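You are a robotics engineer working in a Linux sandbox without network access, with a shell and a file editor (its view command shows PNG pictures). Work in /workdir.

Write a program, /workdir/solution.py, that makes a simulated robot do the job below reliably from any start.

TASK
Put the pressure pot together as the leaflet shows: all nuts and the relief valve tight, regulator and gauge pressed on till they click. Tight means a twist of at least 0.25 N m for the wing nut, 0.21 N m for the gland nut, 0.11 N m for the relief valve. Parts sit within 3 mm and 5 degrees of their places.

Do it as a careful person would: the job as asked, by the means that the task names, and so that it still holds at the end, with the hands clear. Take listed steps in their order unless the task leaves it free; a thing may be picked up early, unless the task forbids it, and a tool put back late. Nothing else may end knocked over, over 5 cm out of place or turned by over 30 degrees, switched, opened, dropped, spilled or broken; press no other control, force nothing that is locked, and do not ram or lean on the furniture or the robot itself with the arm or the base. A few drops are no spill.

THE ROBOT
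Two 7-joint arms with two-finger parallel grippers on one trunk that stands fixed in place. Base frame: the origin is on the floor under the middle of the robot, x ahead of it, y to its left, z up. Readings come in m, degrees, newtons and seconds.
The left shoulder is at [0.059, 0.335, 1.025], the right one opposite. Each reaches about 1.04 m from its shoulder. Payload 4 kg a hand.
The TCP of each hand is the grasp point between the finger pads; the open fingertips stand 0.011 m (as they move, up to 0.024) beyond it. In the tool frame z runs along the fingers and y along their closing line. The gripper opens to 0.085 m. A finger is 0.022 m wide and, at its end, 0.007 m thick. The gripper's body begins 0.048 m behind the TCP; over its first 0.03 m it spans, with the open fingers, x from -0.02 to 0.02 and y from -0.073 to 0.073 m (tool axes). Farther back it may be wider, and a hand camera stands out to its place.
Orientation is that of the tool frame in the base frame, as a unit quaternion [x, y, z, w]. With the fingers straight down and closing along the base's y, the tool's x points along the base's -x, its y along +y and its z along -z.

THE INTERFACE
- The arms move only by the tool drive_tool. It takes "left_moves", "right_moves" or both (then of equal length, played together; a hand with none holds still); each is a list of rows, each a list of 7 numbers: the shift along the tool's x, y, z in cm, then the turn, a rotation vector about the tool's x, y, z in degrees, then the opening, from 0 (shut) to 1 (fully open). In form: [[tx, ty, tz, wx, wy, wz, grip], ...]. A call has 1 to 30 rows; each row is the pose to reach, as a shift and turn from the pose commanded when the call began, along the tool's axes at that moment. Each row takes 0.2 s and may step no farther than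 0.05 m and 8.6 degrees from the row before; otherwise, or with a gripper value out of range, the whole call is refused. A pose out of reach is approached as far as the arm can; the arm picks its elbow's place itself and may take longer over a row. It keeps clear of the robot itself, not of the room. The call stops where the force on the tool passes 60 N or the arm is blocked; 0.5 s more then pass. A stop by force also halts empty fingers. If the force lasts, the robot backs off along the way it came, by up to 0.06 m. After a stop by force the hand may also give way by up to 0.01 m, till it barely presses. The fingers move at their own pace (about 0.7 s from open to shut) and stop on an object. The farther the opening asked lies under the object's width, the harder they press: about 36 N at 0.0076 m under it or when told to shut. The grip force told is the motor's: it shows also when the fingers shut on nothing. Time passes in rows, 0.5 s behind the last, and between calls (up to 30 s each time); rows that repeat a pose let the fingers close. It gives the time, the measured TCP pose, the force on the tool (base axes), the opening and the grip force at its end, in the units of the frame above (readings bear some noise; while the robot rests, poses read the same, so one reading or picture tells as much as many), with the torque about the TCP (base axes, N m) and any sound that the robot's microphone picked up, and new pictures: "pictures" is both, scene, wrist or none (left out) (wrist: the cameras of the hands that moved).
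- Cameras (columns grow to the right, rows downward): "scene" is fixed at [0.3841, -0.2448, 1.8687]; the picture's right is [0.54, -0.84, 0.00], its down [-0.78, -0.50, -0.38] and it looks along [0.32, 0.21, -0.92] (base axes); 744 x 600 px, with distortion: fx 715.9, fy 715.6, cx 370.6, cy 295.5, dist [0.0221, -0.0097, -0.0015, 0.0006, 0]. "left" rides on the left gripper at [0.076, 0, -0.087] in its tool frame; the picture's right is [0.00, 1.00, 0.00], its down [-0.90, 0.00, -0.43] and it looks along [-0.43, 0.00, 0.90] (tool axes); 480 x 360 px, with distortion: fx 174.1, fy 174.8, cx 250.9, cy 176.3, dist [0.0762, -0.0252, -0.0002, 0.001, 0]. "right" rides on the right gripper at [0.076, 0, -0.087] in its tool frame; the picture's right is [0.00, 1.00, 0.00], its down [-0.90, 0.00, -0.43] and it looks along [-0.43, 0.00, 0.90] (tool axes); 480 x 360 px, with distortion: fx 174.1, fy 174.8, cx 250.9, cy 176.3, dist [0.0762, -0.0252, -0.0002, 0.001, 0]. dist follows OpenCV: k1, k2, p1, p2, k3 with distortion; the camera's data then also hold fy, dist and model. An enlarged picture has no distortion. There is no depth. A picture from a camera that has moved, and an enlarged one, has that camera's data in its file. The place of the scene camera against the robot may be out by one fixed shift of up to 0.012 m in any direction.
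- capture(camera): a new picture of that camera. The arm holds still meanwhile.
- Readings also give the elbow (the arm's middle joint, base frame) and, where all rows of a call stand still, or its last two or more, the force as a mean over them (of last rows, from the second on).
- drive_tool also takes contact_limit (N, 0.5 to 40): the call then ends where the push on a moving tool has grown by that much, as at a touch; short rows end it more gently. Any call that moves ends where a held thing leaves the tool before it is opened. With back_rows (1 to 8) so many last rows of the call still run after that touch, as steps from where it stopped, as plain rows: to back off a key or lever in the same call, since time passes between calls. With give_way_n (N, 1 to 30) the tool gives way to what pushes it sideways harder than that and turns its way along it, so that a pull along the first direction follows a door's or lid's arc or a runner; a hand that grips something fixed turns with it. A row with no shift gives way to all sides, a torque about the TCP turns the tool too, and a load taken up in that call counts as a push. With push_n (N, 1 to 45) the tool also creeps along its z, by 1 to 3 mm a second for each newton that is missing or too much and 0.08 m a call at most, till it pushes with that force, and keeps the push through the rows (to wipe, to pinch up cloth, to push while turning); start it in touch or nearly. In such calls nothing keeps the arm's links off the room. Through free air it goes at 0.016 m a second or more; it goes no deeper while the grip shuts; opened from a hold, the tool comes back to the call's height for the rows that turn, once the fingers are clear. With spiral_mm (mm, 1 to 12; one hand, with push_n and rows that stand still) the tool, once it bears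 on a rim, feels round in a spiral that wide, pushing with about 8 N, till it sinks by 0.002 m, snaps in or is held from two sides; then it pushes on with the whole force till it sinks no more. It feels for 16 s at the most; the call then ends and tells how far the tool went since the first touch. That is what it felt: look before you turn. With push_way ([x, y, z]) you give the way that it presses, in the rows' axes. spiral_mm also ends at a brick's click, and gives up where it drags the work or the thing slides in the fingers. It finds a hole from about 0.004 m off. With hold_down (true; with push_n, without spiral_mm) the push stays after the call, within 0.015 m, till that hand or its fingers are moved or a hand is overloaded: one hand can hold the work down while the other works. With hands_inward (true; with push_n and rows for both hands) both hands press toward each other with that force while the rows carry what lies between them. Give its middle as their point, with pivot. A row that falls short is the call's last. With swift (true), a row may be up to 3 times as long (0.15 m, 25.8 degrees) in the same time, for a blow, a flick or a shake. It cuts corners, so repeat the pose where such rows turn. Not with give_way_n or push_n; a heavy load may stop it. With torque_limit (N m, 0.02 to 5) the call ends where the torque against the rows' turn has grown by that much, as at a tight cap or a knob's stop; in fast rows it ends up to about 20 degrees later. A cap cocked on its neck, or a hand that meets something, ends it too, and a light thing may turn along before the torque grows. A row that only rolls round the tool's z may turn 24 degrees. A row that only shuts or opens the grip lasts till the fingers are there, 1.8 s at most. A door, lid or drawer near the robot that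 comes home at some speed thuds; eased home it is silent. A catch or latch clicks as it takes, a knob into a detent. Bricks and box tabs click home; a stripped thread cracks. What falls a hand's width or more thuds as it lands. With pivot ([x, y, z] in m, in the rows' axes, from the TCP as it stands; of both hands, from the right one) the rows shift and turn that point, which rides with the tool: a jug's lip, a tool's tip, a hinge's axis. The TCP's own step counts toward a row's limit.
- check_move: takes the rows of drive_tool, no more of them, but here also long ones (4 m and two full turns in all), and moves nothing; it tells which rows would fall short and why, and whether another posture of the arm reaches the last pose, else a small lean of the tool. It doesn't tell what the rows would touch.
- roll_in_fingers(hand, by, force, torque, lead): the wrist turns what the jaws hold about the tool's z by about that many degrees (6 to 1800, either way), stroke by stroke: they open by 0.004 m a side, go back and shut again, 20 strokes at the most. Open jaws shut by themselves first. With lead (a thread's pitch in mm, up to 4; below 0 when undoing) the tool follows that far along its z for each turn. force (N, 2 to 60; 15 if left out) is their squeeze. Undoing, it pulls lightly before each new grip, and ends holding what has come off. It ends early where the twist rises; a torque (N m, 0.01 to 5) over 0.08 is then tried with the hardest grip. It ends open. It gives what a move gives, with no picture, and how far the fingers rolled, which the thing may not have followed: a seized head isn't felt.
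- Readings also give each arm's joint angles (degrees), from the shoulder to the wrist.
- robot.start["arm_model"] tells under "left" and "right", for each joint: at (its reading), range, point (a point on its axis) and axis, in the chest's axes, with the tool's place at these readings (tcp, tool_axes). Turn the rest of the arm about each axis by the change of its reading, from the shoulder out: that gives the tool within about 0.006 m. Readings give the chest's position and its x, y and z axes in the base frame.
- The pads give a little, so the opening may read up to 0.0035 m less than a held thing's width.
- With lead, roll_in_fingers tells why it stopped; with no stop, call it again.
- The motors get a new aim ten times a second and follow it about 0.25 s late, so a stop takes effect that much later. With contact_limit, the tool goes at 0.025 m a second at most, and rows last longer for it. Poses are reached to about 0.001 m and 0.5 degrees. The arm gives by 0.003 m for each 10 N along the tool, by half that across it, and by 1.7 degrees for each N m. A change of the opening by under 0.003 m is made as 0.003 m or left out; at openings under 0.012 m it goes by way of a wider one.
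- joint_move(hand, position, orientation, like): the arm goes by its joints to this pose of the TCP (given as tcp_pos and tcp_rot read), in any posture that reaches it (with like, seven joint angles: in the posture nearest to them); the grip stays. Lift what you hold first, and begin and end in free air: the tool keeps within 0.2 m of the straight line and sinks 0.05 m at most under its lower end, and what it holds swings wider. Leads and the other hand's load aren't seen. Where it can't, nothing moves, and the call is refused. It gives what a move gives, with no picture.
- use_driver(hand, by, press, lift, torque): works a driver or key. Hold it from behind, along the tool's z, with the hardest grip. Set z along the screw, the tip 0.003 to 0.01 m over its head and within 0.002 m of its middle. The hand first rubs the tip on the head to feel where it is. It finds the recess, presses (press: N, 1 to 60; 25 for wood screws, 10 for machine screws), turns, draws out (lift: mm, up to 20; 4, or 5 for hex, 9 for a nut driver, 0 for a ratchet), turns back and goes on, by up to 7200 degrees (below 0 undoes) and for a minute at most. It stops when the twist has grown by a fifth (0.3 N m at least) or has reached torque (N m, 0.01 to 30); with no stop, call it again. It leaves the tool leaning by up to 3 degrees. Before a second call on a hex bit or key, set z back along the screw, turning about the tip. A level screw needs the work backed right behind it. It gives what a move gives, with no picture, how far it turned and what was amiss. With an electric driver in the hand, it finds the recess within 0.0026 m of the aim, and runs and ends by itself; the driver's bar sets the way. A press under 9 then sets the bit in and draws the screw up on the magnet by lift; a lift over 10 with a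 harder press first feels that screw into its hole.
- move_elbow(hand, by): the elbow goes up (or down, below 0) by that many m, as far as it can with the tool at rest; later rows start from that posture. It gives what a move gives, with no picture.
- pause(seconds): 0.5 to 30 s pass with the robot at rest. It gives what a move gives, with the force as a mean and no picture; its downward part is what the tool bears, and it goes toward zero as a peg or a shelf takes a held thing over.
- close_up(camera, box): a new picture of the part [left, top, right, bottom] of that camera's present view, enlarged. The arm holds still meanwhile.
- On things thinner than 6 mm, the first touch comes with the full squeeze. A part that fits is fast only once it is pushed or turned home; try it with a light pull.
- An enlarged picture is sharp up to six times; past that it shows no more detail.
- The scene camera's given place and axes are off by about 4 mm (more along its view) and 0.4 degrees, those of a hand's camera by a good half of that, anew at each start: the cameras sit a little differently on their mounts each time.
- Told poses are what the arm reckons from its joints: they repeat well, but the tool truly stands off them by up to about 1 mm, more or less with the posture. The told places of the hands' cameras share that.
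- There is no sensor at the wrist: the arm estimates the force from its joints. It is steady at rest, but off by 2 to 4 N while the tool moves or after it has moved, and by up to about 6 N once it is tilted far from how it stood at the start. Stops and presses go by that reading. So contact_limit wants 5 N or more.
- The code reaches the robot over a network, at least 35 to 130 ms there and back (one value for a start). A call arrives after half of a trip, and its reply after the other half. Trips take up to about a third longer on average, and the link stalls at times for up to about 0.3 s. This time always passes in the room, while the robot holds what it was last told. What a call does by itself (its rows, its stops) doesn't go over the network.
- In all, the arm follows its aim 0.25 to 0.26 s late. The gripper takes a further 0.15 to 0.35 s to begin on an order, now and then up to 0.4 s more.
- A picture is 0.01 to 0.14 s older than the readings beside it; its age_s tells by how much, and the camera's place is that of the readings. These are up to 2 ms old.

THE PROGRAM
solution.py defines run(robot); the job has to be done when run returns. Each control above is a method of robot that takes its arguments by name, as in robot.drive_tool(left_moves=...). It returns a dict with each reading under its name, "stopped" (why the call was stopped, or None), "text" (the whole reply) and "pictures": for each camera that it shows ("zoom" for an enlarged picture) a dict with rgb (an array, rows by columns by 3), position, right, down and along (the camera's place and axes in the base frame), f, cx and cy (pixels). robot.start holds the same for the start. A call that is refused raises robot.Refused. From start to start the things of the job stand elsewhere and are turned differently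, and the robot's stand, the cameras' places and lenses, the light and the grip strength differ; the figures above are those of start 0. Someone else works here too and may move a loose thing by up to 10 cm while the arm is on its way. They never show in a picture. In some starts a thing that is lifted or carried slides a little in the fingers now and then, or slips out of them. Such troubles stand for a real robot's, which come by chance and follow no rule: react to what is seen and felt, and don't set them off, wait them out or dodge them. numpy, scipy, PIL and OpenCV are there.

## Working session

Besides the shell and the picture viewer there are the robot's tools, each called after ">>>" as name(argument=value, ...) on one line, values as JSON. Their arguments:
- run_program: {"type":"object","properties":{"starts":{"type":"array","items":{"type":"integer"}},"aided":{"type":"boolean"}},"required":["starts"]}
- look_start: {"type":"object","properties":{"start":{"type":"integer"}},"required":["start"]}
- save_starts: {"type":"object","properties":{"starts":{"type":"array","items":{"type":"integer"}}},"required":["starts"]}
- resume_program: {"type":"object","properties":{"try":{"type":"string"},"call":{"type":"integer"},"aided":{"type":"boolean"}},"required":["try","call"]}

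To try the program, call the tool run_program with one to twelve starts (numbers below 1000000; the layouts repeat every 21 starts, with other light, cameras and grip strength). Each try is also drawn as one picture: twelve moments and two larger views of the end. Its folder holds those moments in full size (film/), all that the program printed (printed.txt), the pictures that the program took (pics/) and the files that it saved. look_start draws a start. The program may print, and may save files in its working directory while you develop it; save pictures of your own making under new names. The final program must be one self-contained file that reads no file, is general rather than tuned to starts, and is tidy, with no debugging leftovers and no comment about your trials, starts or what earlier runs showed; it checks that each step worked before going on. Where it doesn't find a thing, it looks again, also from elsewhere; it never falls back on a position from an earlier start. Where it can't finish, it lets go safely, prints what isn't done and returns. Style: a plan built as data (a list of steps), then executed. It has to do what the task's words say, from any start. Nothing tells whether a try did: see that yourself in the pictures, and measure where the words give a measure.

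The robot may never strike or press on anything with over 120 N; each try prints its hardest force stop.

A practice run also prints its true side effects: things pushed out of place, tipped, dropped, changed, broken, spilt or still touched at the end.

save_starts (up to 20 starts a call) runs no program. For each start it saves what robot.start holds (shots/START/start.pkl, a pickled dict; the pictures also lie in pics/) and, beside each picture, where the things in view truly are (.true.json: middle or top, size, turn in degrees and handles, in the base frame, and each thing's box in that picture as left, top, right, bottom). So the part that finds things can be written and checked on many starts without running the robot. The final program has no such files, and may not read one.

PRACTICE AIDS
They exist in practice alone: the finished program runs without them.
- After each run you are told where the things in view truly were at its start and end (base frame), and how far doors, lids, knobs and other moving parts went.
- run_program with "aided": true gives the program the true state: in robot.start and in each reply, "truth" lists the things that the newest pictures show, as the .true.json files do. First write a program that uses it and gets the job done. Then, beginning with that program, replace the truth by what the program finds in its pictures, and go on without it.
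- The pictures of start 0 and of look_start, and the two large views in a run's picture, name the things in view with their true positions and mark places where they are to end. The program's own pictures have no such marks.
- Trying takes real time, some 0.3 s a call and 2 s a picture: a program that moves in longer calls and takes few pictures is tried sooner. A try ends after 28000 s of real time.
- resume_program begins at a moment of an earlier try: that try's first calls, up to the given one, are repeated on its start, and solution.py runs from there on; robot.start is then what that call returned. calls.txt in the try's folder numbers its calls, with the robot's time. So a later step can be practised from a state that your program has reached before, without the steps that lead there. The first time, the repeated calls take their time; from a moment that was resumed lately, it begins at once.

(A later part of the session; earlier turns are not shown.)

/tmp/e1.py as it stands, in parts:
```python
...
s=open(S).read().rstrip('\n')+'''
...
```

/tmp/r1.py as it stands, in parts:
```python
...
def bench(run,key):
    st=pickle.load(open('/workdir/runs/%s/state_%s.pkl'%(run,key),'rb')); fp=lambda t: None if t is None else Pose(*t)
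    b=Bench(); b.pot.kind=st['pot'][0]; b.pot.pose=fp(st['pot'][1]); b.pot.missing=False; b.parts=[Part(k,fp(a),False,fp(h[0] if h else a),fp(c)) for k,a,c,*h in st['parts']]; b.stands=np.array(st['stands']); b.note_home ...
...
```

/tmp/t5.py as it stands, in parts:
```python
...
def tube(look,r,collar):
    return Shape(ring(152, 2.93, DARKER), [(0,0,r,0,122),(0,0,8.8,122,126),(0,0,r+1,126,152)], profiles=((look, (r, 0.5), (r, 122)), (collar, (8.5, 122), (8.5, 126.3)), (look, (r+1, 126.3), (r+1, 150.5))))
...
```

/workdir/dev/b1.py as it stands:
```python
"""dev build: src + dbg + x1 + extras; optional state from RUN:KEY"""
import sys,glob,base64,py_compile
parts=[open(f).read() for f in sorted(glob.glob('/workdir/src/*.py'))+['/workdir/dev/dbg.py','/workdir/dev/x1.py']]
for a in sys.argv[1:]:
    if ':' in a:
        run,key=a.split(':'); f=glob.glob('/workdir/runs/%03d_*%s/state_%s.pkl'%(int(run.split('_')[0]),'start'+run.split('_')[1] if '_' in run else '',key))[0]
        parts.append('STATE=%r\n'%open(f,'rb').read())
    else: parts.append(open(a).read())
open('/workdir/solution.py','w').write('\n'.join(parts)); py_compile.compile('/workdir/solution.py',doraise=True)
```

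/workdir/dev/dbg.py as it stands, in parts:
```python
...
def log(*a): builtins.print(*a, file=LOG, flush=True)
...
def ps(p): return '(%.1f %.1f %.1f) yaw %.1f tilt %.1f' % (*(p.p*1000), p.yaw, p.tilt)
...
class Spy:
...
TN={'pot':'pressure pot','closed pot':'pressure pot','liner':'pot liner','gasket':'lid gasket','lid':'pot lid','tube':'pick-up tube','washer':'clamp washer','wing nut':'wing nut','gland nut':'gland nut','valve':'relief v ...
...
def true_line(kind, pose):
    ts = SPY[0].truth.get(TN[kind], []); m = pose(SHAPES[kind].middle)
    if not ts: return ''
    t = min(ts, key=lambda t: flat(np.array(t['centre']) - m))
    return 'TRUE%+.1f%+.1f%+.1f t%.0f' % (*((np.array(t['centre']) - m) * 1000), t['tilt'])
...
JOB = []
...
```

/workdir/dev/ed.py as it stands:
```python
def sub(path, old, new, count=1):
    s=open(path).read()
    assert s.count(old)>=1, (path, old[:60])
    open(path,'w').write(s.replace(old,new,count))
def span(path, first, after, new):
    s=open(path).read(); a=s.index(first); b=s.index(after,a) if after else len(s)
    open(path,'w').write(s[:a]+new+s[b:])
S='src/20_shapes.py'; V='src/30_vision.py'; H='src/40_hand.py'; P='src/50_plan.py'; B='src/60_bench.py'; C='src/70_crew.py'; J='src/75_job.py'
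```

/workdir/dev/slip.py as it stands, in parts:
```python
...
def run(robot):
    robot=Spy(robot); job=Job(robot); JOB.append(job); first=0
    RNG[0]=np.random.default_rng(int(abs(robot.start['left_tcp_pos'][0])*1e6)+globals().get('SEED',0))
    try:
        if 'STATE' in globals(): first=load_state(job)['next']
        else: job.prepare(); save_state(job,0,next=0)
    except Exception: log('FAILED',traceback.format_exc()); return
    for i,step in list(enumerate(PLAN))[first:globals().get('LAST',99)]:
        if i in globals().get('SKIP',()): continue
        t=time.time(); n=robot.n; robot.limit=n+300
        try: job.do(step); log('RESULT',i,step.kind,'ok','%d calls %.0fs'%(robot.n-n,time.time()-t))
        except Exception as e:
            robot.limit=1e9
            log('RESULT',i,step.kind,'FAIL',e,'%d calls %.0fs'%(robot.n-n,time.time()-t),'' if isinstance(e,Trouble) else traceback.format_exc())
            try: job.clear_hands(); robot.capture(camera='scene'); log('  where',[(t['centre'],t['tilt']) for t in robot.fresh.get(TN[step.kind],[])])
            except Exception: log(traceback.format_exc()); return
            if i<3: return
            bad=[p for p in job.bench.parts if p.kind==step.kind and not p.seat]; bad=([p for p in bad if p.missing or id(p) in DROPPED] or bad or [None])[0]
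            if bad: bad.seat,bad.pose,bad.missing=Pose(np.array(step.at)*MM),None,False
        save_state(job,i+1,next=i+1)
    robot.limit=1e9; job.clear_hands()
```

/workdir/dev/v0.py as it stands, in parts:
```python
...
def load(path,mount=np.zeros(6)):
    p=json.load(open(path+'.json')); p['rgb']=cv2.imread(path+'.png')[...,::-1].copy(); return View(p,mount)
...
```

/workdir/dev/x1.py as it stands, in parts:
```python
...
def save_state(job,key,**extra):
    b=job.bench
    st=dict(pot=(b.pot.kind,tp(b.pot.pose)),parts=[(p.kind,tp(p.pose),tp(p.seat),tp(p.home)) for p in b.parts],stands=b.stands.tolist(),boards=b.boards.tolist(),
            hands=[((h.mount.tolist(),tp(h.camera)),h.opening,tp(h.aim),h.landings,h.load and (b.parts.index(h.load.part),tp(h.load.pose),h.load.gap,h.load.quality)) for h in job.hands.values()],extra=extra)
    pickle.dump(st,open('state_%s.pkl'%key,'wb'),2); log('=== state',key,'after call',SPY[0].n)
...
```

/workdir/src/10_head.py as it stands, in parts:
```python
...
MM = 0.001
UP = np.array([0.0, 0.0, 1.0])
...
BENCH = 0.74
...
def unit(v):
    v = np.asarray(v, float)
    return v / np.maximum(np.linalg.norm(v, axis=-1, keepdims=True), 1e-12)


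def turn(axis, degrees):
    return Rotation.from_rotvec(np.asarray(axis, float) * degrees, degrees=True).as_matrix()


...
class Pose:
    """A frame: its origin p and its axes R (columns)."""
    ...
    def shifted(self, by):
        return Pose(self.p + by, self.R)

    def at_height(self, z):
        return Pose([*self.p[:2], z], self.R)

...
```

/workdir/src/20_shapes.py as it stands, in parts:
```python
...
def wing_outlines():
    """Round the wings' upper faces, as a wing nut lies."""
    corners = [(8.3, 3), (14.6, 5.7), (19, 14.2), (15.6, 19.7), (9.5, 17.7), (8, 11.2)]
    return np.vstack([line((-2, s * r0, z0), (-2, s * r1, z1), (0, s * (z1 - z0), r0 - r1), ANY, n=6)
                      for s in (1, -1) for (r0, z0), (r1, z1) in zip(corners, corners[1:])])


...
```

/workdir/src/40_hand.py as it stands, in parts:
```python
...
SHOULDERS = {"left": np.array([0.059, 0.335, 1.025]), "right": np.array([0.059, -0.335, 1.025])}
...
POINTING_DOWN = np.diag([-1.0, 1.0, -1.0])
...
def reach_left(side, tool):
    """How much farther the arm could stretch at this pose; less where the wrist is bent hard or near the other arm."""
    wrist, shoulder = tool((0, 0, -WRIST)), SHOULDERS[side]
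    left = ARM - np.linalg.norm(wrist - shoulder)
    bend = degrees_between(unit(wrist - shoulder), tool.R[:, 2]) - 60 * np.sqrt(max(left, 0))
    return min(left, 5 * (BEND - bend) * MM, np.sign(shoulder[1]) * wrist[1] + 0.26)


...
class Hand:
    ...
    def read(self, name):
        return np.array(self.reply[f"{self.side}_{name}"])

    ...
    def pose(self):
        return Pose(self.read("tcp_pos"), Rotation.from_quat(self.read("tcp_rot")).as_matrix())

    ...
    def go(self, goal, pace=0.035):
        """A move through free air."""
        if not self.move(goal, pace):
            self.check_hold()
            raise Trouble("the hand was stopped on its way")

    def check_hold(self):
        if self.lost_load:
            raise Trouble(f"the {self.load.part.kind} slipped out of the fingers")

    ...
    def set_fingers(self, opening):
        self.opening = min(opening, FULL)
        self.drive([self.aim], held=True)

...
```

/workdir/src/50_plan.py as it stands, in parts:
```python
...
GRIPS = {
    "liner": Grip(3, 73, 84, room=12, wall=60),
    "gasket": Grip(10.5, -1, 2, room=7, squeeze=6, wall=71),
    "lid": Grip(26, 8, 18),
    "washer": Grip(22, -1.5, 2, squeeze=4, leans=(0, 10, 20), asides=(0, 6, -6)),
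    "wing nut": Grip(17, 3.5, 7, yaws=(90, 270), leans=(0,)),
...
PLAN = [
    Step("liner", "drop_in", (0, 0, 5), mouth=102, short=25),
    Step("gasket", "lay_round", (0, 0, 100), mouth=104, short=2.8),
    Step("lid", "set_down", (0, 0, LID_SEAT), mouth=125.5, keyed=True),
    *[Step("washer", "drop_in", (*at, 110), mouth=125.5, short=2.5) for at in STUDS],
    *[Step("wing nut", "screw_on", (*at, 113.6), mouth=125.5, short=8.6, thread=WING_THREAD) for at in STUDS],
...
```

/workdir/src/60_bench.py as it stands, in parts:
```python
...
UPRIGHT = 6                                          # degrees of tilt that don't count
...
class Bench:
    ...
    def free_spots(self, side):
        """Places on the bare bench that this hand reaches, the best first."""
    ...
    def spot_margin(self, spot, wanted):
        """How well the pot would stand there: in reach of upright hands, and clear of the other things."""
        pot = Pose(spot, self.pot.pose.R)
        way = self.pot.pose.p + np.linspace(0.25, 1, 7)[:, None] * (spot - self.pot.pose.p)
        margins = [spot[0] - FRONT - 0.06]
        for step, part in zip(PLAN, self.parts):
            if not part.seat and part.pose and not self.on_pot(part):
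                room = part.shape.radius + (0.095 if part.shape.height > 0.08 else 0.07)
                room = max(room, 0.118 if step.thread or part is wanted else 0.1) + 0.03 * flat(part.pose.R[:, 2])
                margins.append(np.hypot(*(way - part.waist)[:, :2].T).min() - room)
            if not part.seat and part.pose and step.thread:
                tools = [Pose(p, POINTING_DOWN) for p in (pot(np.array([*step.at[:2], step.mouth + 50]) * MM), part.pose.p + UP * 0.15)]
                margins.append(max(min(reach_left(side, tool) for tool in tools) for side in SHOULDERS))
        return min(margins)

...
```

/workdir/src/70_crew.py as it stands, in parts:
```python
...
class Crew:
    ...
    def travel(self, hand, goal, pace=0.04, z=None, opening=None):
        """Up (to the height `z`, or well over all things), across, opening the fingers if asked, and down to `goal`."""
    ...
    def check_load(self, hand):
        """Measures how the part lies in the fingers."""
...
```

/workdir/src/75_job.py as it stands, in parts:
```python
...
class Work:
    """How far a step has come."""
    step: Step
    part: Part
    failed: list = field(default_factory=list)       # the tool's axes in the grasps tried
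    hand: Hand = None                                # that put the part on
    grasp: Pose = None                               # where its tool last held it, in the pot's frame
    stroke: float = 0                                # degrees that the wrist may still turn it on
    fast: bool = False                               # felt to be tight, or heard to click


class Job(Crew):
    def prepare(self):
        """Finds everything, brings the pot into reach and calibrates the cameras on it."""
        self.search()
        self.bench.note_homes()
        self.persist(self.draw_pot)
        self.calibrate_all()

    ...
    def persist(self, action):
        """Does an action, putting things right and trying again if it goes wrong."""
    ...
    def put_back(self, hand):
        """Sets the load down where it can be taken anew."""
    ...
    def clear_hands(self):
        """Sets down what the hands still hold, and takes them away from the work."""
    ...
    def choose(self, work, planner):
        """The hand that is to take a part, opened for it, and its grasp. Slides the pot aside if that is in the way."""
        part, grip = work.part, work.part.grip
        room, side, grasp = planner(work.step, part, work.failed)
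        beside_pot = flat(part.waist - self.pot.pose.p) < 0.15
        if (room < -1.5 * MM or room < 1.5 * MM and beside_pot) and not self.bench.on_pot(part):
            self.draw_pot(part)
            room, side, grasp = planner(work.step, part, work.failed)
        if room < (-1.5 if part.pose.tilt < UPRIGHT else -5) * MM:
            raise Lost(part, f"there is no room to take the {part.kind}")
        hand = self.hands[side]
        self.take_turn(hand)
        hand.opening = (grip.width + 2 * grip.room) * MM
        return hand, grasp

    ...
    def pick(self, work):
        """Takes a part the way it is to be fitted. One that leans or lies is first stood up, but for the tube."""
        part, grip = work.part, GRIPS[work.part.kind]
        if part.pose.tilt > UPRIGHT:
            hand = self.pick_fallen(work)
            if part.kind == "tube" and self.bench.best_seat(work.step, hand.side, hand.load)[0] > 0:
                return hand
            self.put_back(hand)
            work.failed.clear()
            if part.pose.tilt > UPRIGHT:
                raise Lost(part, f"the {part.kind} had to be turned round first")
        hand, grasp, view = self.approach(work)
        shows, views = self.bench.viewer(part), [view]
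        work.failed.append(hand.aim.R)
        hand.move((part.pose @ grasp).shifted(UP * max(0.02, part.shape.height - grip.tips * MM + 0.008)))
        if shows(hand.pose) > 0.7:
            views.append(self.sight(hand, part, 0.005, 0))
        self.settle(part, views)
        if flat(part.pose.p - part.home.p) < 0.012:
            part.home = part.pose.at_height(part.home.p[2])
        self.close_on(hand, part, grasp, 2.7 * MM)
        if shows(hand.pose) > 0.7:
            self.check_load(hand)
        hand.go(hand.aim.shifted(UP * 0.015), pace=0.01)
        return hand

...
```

```bash
cd /workdir; python3 - <<'EOF'
exec(open('dev/ed.py').read())
span(B,'''            if not part.seat and part.pose and step.thread:''','''        return min(margins)''','''            if not part.seat and part.pose and (step.thread or part is wanted):
                over, seat = (Pose(p, POINTING_DOWN)
                              for p in (part.pose.p + UP * 0.15, pot(np.array([*step.at[:2], step.mouth + 50]) * MM)))
                fetches = min(max(reach_left(side, over) for side in SHOULDERS), 0)
                reach = max(reach_left(side, seat) for side in SHOULDERS if reach_left(side, over) >= fetches)
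                margins.append(reach + (0 if step.thread else 0.05))
''')
sub(J,'''    hand: Hand = None                                # that put the part on
''','''    cramped: bool = False                            # it can't be taken where it stands the way it is to be fitted
    hand: Hand = None                                # that put the part on
''')
sub(J,'''        if room < (-1.5 if part.pose.tilt < UPRIGHT else -5) * MM:
''','''        work.cramped = room < (-1.5 if planner == self.bench.best_grasp else -5) * MM
        if work.cramped:
''')
sub(J,'''One that leans or lies is first stood up, but for the tube."""
        part, grip = work.part, GRIPS[work.part.kind]
        if part.pose.tilt > UPRIGHT:''','''One that lies or is cramped is first stood up in the open, but for the tube."""
        part, grip = work.part, GRIPS[work.part.kind]
        if part.pose.tilt > UPRIGHT or work.cramped:''')
sub(J,'''had to be turned round first''','''doesn't stand yet''')
EOF
grep -n "DROP gauge" -A400 runs/038_start152/log.txt | grep -E "trouble|made out|sight_seated|con=|^[0-9]+-> (pick|put_back|push|grip)|check_load|heard" | cut -c1-190 | head -70
```

```text
1001-!! trouble: the gauge slipped out of the fingers
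1019-  made out gauge q0.48 (608.2 235.1 729.4) yaw 53.8 tilt 0.0 TRUE-1.2+1.9+18.6 t180
1022-> pick gauge
1037-!! trouble: the gauge isn't where it was
1047-  made out gauge q0.52 (607.4 236.1 729.1) yaw 60.3 tilt 0.0 TRUE-0.4+0.9+18.9 t180
1050-> pick gauge
1065-!! trouble: the gauge isn't where it was
1075-  made out gauge q0.51 (607.8 235.7 729.1) yaw 6.0 tilt 0.0 TRUE-0.8+1.3+18.9 t180
1078-> pick gauge
1091-!! trouble: the gauge isn't where it was
1101-  made out gauge q0.49 (608.0 236.7 729.3) yaw 64.5 tilt 0.0 TRUE-1.0+0.3+18.7 t180
1104-> pick gauge
1119-!! trouble: the gauge isn't where it was
1129-  made out gauge q0.53 (607.5 235.9 729.1) yaw 56.8 tilt 0.0 TRUE-0.5+1.1+18.9 t180
1132-> pick gauge
1147-!! trouble: the gauge isn't where it was
1157-  made out gauge q0.52 (607.4 236.1 729.3) yaw 60.2 tilt 0.0 TRUE-0.4+0.9+18.7 t180
1160-> pick gauge
1181-  #1129 t2852 l n1 con=7 (607.9 235.5 774.4) yaw-123.7 ln0.1 F 1 0 2 Mz -0.03 gap51.2/0 q83,-41 
1191-  fit214 check_load gauge (579.3 -48.3 925.8) yaw 1.5 tilt 0.3 q0.44 d+0.2-0.1-0.0 TRUE-0.3+0.3+18.2 y-92 t180
1194-  fit215 check_load gauge (579.2 -48.4 896.5) yaw -18.4 tilt 0.1 q0.48 d+0.0+0.0-0.0 TRUE-0.2+0.4+18.5 y-72 t180
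1199-  #1145 t2870 l n1 con=7 (599.7 -60.1 901.7) yaw171.6 ln0.1 F 1 1 2 Mz -0.15 gap40.8/43 q40,-20 
1206-  fit219 sight_seated gauge (600.5 -59.9 852.9) yaw 9.8 tilt 0.7 q0.59 d-0.0-0.0-4.8 TRUE-0.5-0.1+19.1 y-78 t180
1207-> grip_again gauge
1210-  #1154 t2879 l n1 con=7 (599.7 -60.2 901.8) yaw171.6 ln0.2 F 0 0 2 Mz -0.13 gap48.4/0 q40,-20 
1219-  fit221 sight_seated gauge (600.7 -60.1 853.6) yaw 18.4 tilt 1.1 q0.57 d-0.1+0.0-4.4 TRUE-0.7+1.1+18.4 y-94 t180
1220-> grip_again gauge
1223-  #1165 t2890 l n1 con=7 (599.3 -59.9 901.6) yaw163.4 ln0.1 F 1 1 3 Mz -0.13 gap48.4/0 q41,-12 
1232-  fit223 sight_seated gauge (600.9 -60.0 853.5) yaw 35.6 tilt 1.1 q0.58 d-0.0-0.1-4.5 TRUE+0.1+0.0+18.5 y-129 t180
1233-> grip_again gauge
1236-  #1177 t2905 l n1 con=7 (599.4 -59.8 902.1) yaw146.6 ln0.1 F 0 1 1 Mz -0.28 gap48.4/0 q41,4 
1245-  fit225 sight_seated gauge (600.6 -60.1 853.3) yaw -40.4 tilt 0.4 q0.57 d-0.0-0.0-4.7 TRUE+0.4+0.1+18.7 y-86 t180
1246-> grip_again gauge
1249-  #1188 t2917 l n1 con=7 (599.8 -59.0 901.6) yaw112.3 ln0.3 F 0 1 1 Mz -0.08 gap48.4/0 q40,36 
1258-  fit227 sight_seated gauge (600.6 -60.3 853.6) yaw 37.8 tilt 1.7 q0.58 d-0.0-0.1-4.4 TRUE-0.6+0.3+18.4 y-122 t180
1259-> grip_again gauge
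1262-  #1199 t2930 l n1 con=7 (599.1 -60.4 901.4) yaw154.2 ln0.3 F 1 0 2 Mz -0.14 gap48.4/0 q41,-3 
1271-  fit229 sight_seated gauge (600.5 -59.9 853.4) yaw 3.1 tilt 2.2 q0.57 d-0.0-0.1-4.6 TRUE+0.5-1.1+18.6 y-124 t180
1272-> grip_again gauge
1275-  #1210 t2942 l n1 con=7 (600.1 -59.5 900.9) yaw118.0 ln0.2 F -0 1 2 Mz -0.25 gap48.4/0 q40,31 
1278-  #1213 t2945 l n1 con=40 (600.1 -59.6 902.1) yaw116.5 ln0.3 F -3 4 12 Mz -0.30 gap40.4/44 q41,33 
1279-  #1214 t2946 l n1 con=40 (600.1 -59.6 902.1) yaw116.5 ln0.3 F -5 5 19 Mz -0.29 gap40.4/44 q41,33 
1280-  #1215 t2947 l n1 con=40 (600.2 -59.7 902.0) yaw116.5 ln0.5 F -7 6 27 Mz -0.30 gap40.4/44 q41,33 
1281-  #1216 t2948 l n1 con=40 (600.3 -60.0 901.8) yaw116.4 ln0.9 F -8 8 33 Mz -0.32 gap40.4/44 q42,33 
1282-  #1217 t2948 l n1 con=40 (602.7 -63.8 897.4) yaw116.4 ln1.6 F -1 1 33 Mz -0.09 gap40.4/44 q43,33 
1283-  #1218 t2949 l n1 con=40 (604.2 -66.5 893.7) yaw116.3 ln2.1 F 2 -3 34 Mz -0.13 gap40.0/43 q43,33 
1286-!! trouble: the gauge doesn't click
1339-> pick regulator
1343-!! trouble: the regulator isn't where it was
1353-  made out regulator q0.62 (515.3 275.1 755.8) yaw -59.9 tilt 91.1 TRUE-5.5-1.3-3.2 t90
1356-> pick regulator
1357-> pick_fallen regulator
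1362-  #1246 t3013 l n1 con=7 (501.3 331.7 763.8) yaw103.8 ln51.0 F 1 -0 2 Mz -0.20 gap40.4/0 q105,154 
1365-> put_back left
1372-  #1255 t3028 l n1 con=7 (706.9 148.7 799.1) yaw-104.3 ln39.9 F 1 -0 3 Mz -0.24 gap28.3/44 q38,-61 STOP-force row 1 
1391-  #1272 t3049 l n2 con=7 (704.7 138.1 785.6) yaw157.0 ln0.1 F 0 0 2 Mz -0.19 gap41.3/0 q47,15 
1394-  fit237 check_load regulator (704.4 139.0 740.1) yaw -127.8 tilt 0.0 q0.80 d+0.1-0.1+0.0 TRUE+0.5+1.0-0.1 y-0 t0
```

```bash
cd /workdir; cat > dev/resc.py <<'EOF'

# own fault injection: drop parts from a tilted hand, and see whether they are picked up properly again
def run(robot):
    robot=Spy(robot); job=Job(robot); JOB.append(job); b=job.bench
    rng=np.random.default_rng(int(abs(robot.start['left_tcp_pos'][0])*1e6))
    try: job.prepare(); save_state(job,0,next=0)
    except Exception: log('FAILED',traceback.format_exc()); return
    for i in ORDER:
        step,part=PLAN[i],b.parts[i]; work=Work(step,part); t=time.time(); n=robot.n; robot.limit=n+260
        try:
            hand=job.persist(lambda: job.pick(work)); load=hand.load
            here=hand.aim(load.pose.p); way=np.sign(SHOULDERS[hand.side][1])
            free=[s for s in b.free_spots(hand.side) if s[0]>0.62]
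            spot=(free[rng.integers(len(free))] if free and step.kind not in ('washer','wing nut') else np.array([here[0]+rng.uniform(0.03,0.09),here[1]+rng.uniform(-0.05,0.05),BENCH]))
            z={'washer':0.04,'wing nut':0.07}.get(step.kind,0.15)*rng.uniform(0.8,1.2)
            R=hand.aim.R; lean=rng.uniform(25,45)*(step.kind!='washer')
            axis=hand.aim.R[:,0] if step.kind=='wing nut' else np.cross(unit((spot-SHOULDERS[hand.side])*[1,1,0]),UP)
            goal=Pose(spot+UP*(z+0.03),turn(axis,lean)@R); job.travel(hand,goal)
            o=hand.opening; hand.set_fingers(load.gap+0.014); log('DROP',step.kind,ps(hand.pose@load.pose)); hand.go(hand.aim.shifted(UP*0.04)); hand.set_fingers(o)
            work=Work(step,part); n=robot.n
            def again():
                hand.check_hold(); h=job.pick(work); job.travel(h,h.aim.at_height(0.88)); job.check_load(h); return h
            h=job.persist(again)
            log('RESULT',i,step.kind,'ok','%d calls %.0fs'%(robot.n-n,time.time()-t),true_line(step.kind,h.pose@h.load.pose))
            job.put_back(h)
        except Exception as e:
            robot.limit=1e9
            log('RESULT',i,step.kind,'FAIL',e,'%d calls %.0fs'%(robot.n-n,time.time()-t),'' if isinstance(e,(Trouble,TimeoutError)) else traceback.format_exc())
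            try: job.clear_hands(); robot.capture(camera='scene'); log('  where',[(t['centre'],t['tilt']) for t in robot.fresh.get(TN[step.kind],[])])
            except Exception: log(traceback.format_exc()); return
            for p in job.missing: p.missing=False; p.pose=p.pose or p.home
        save_state(job,i+1,next=i+1)
    robot.limit=1e9; job.clear_hands()
ORDER=[6,12,3,10,7]
EOF
python3 dev/b1.py dev/resc.py
```

```text
(no output)
```

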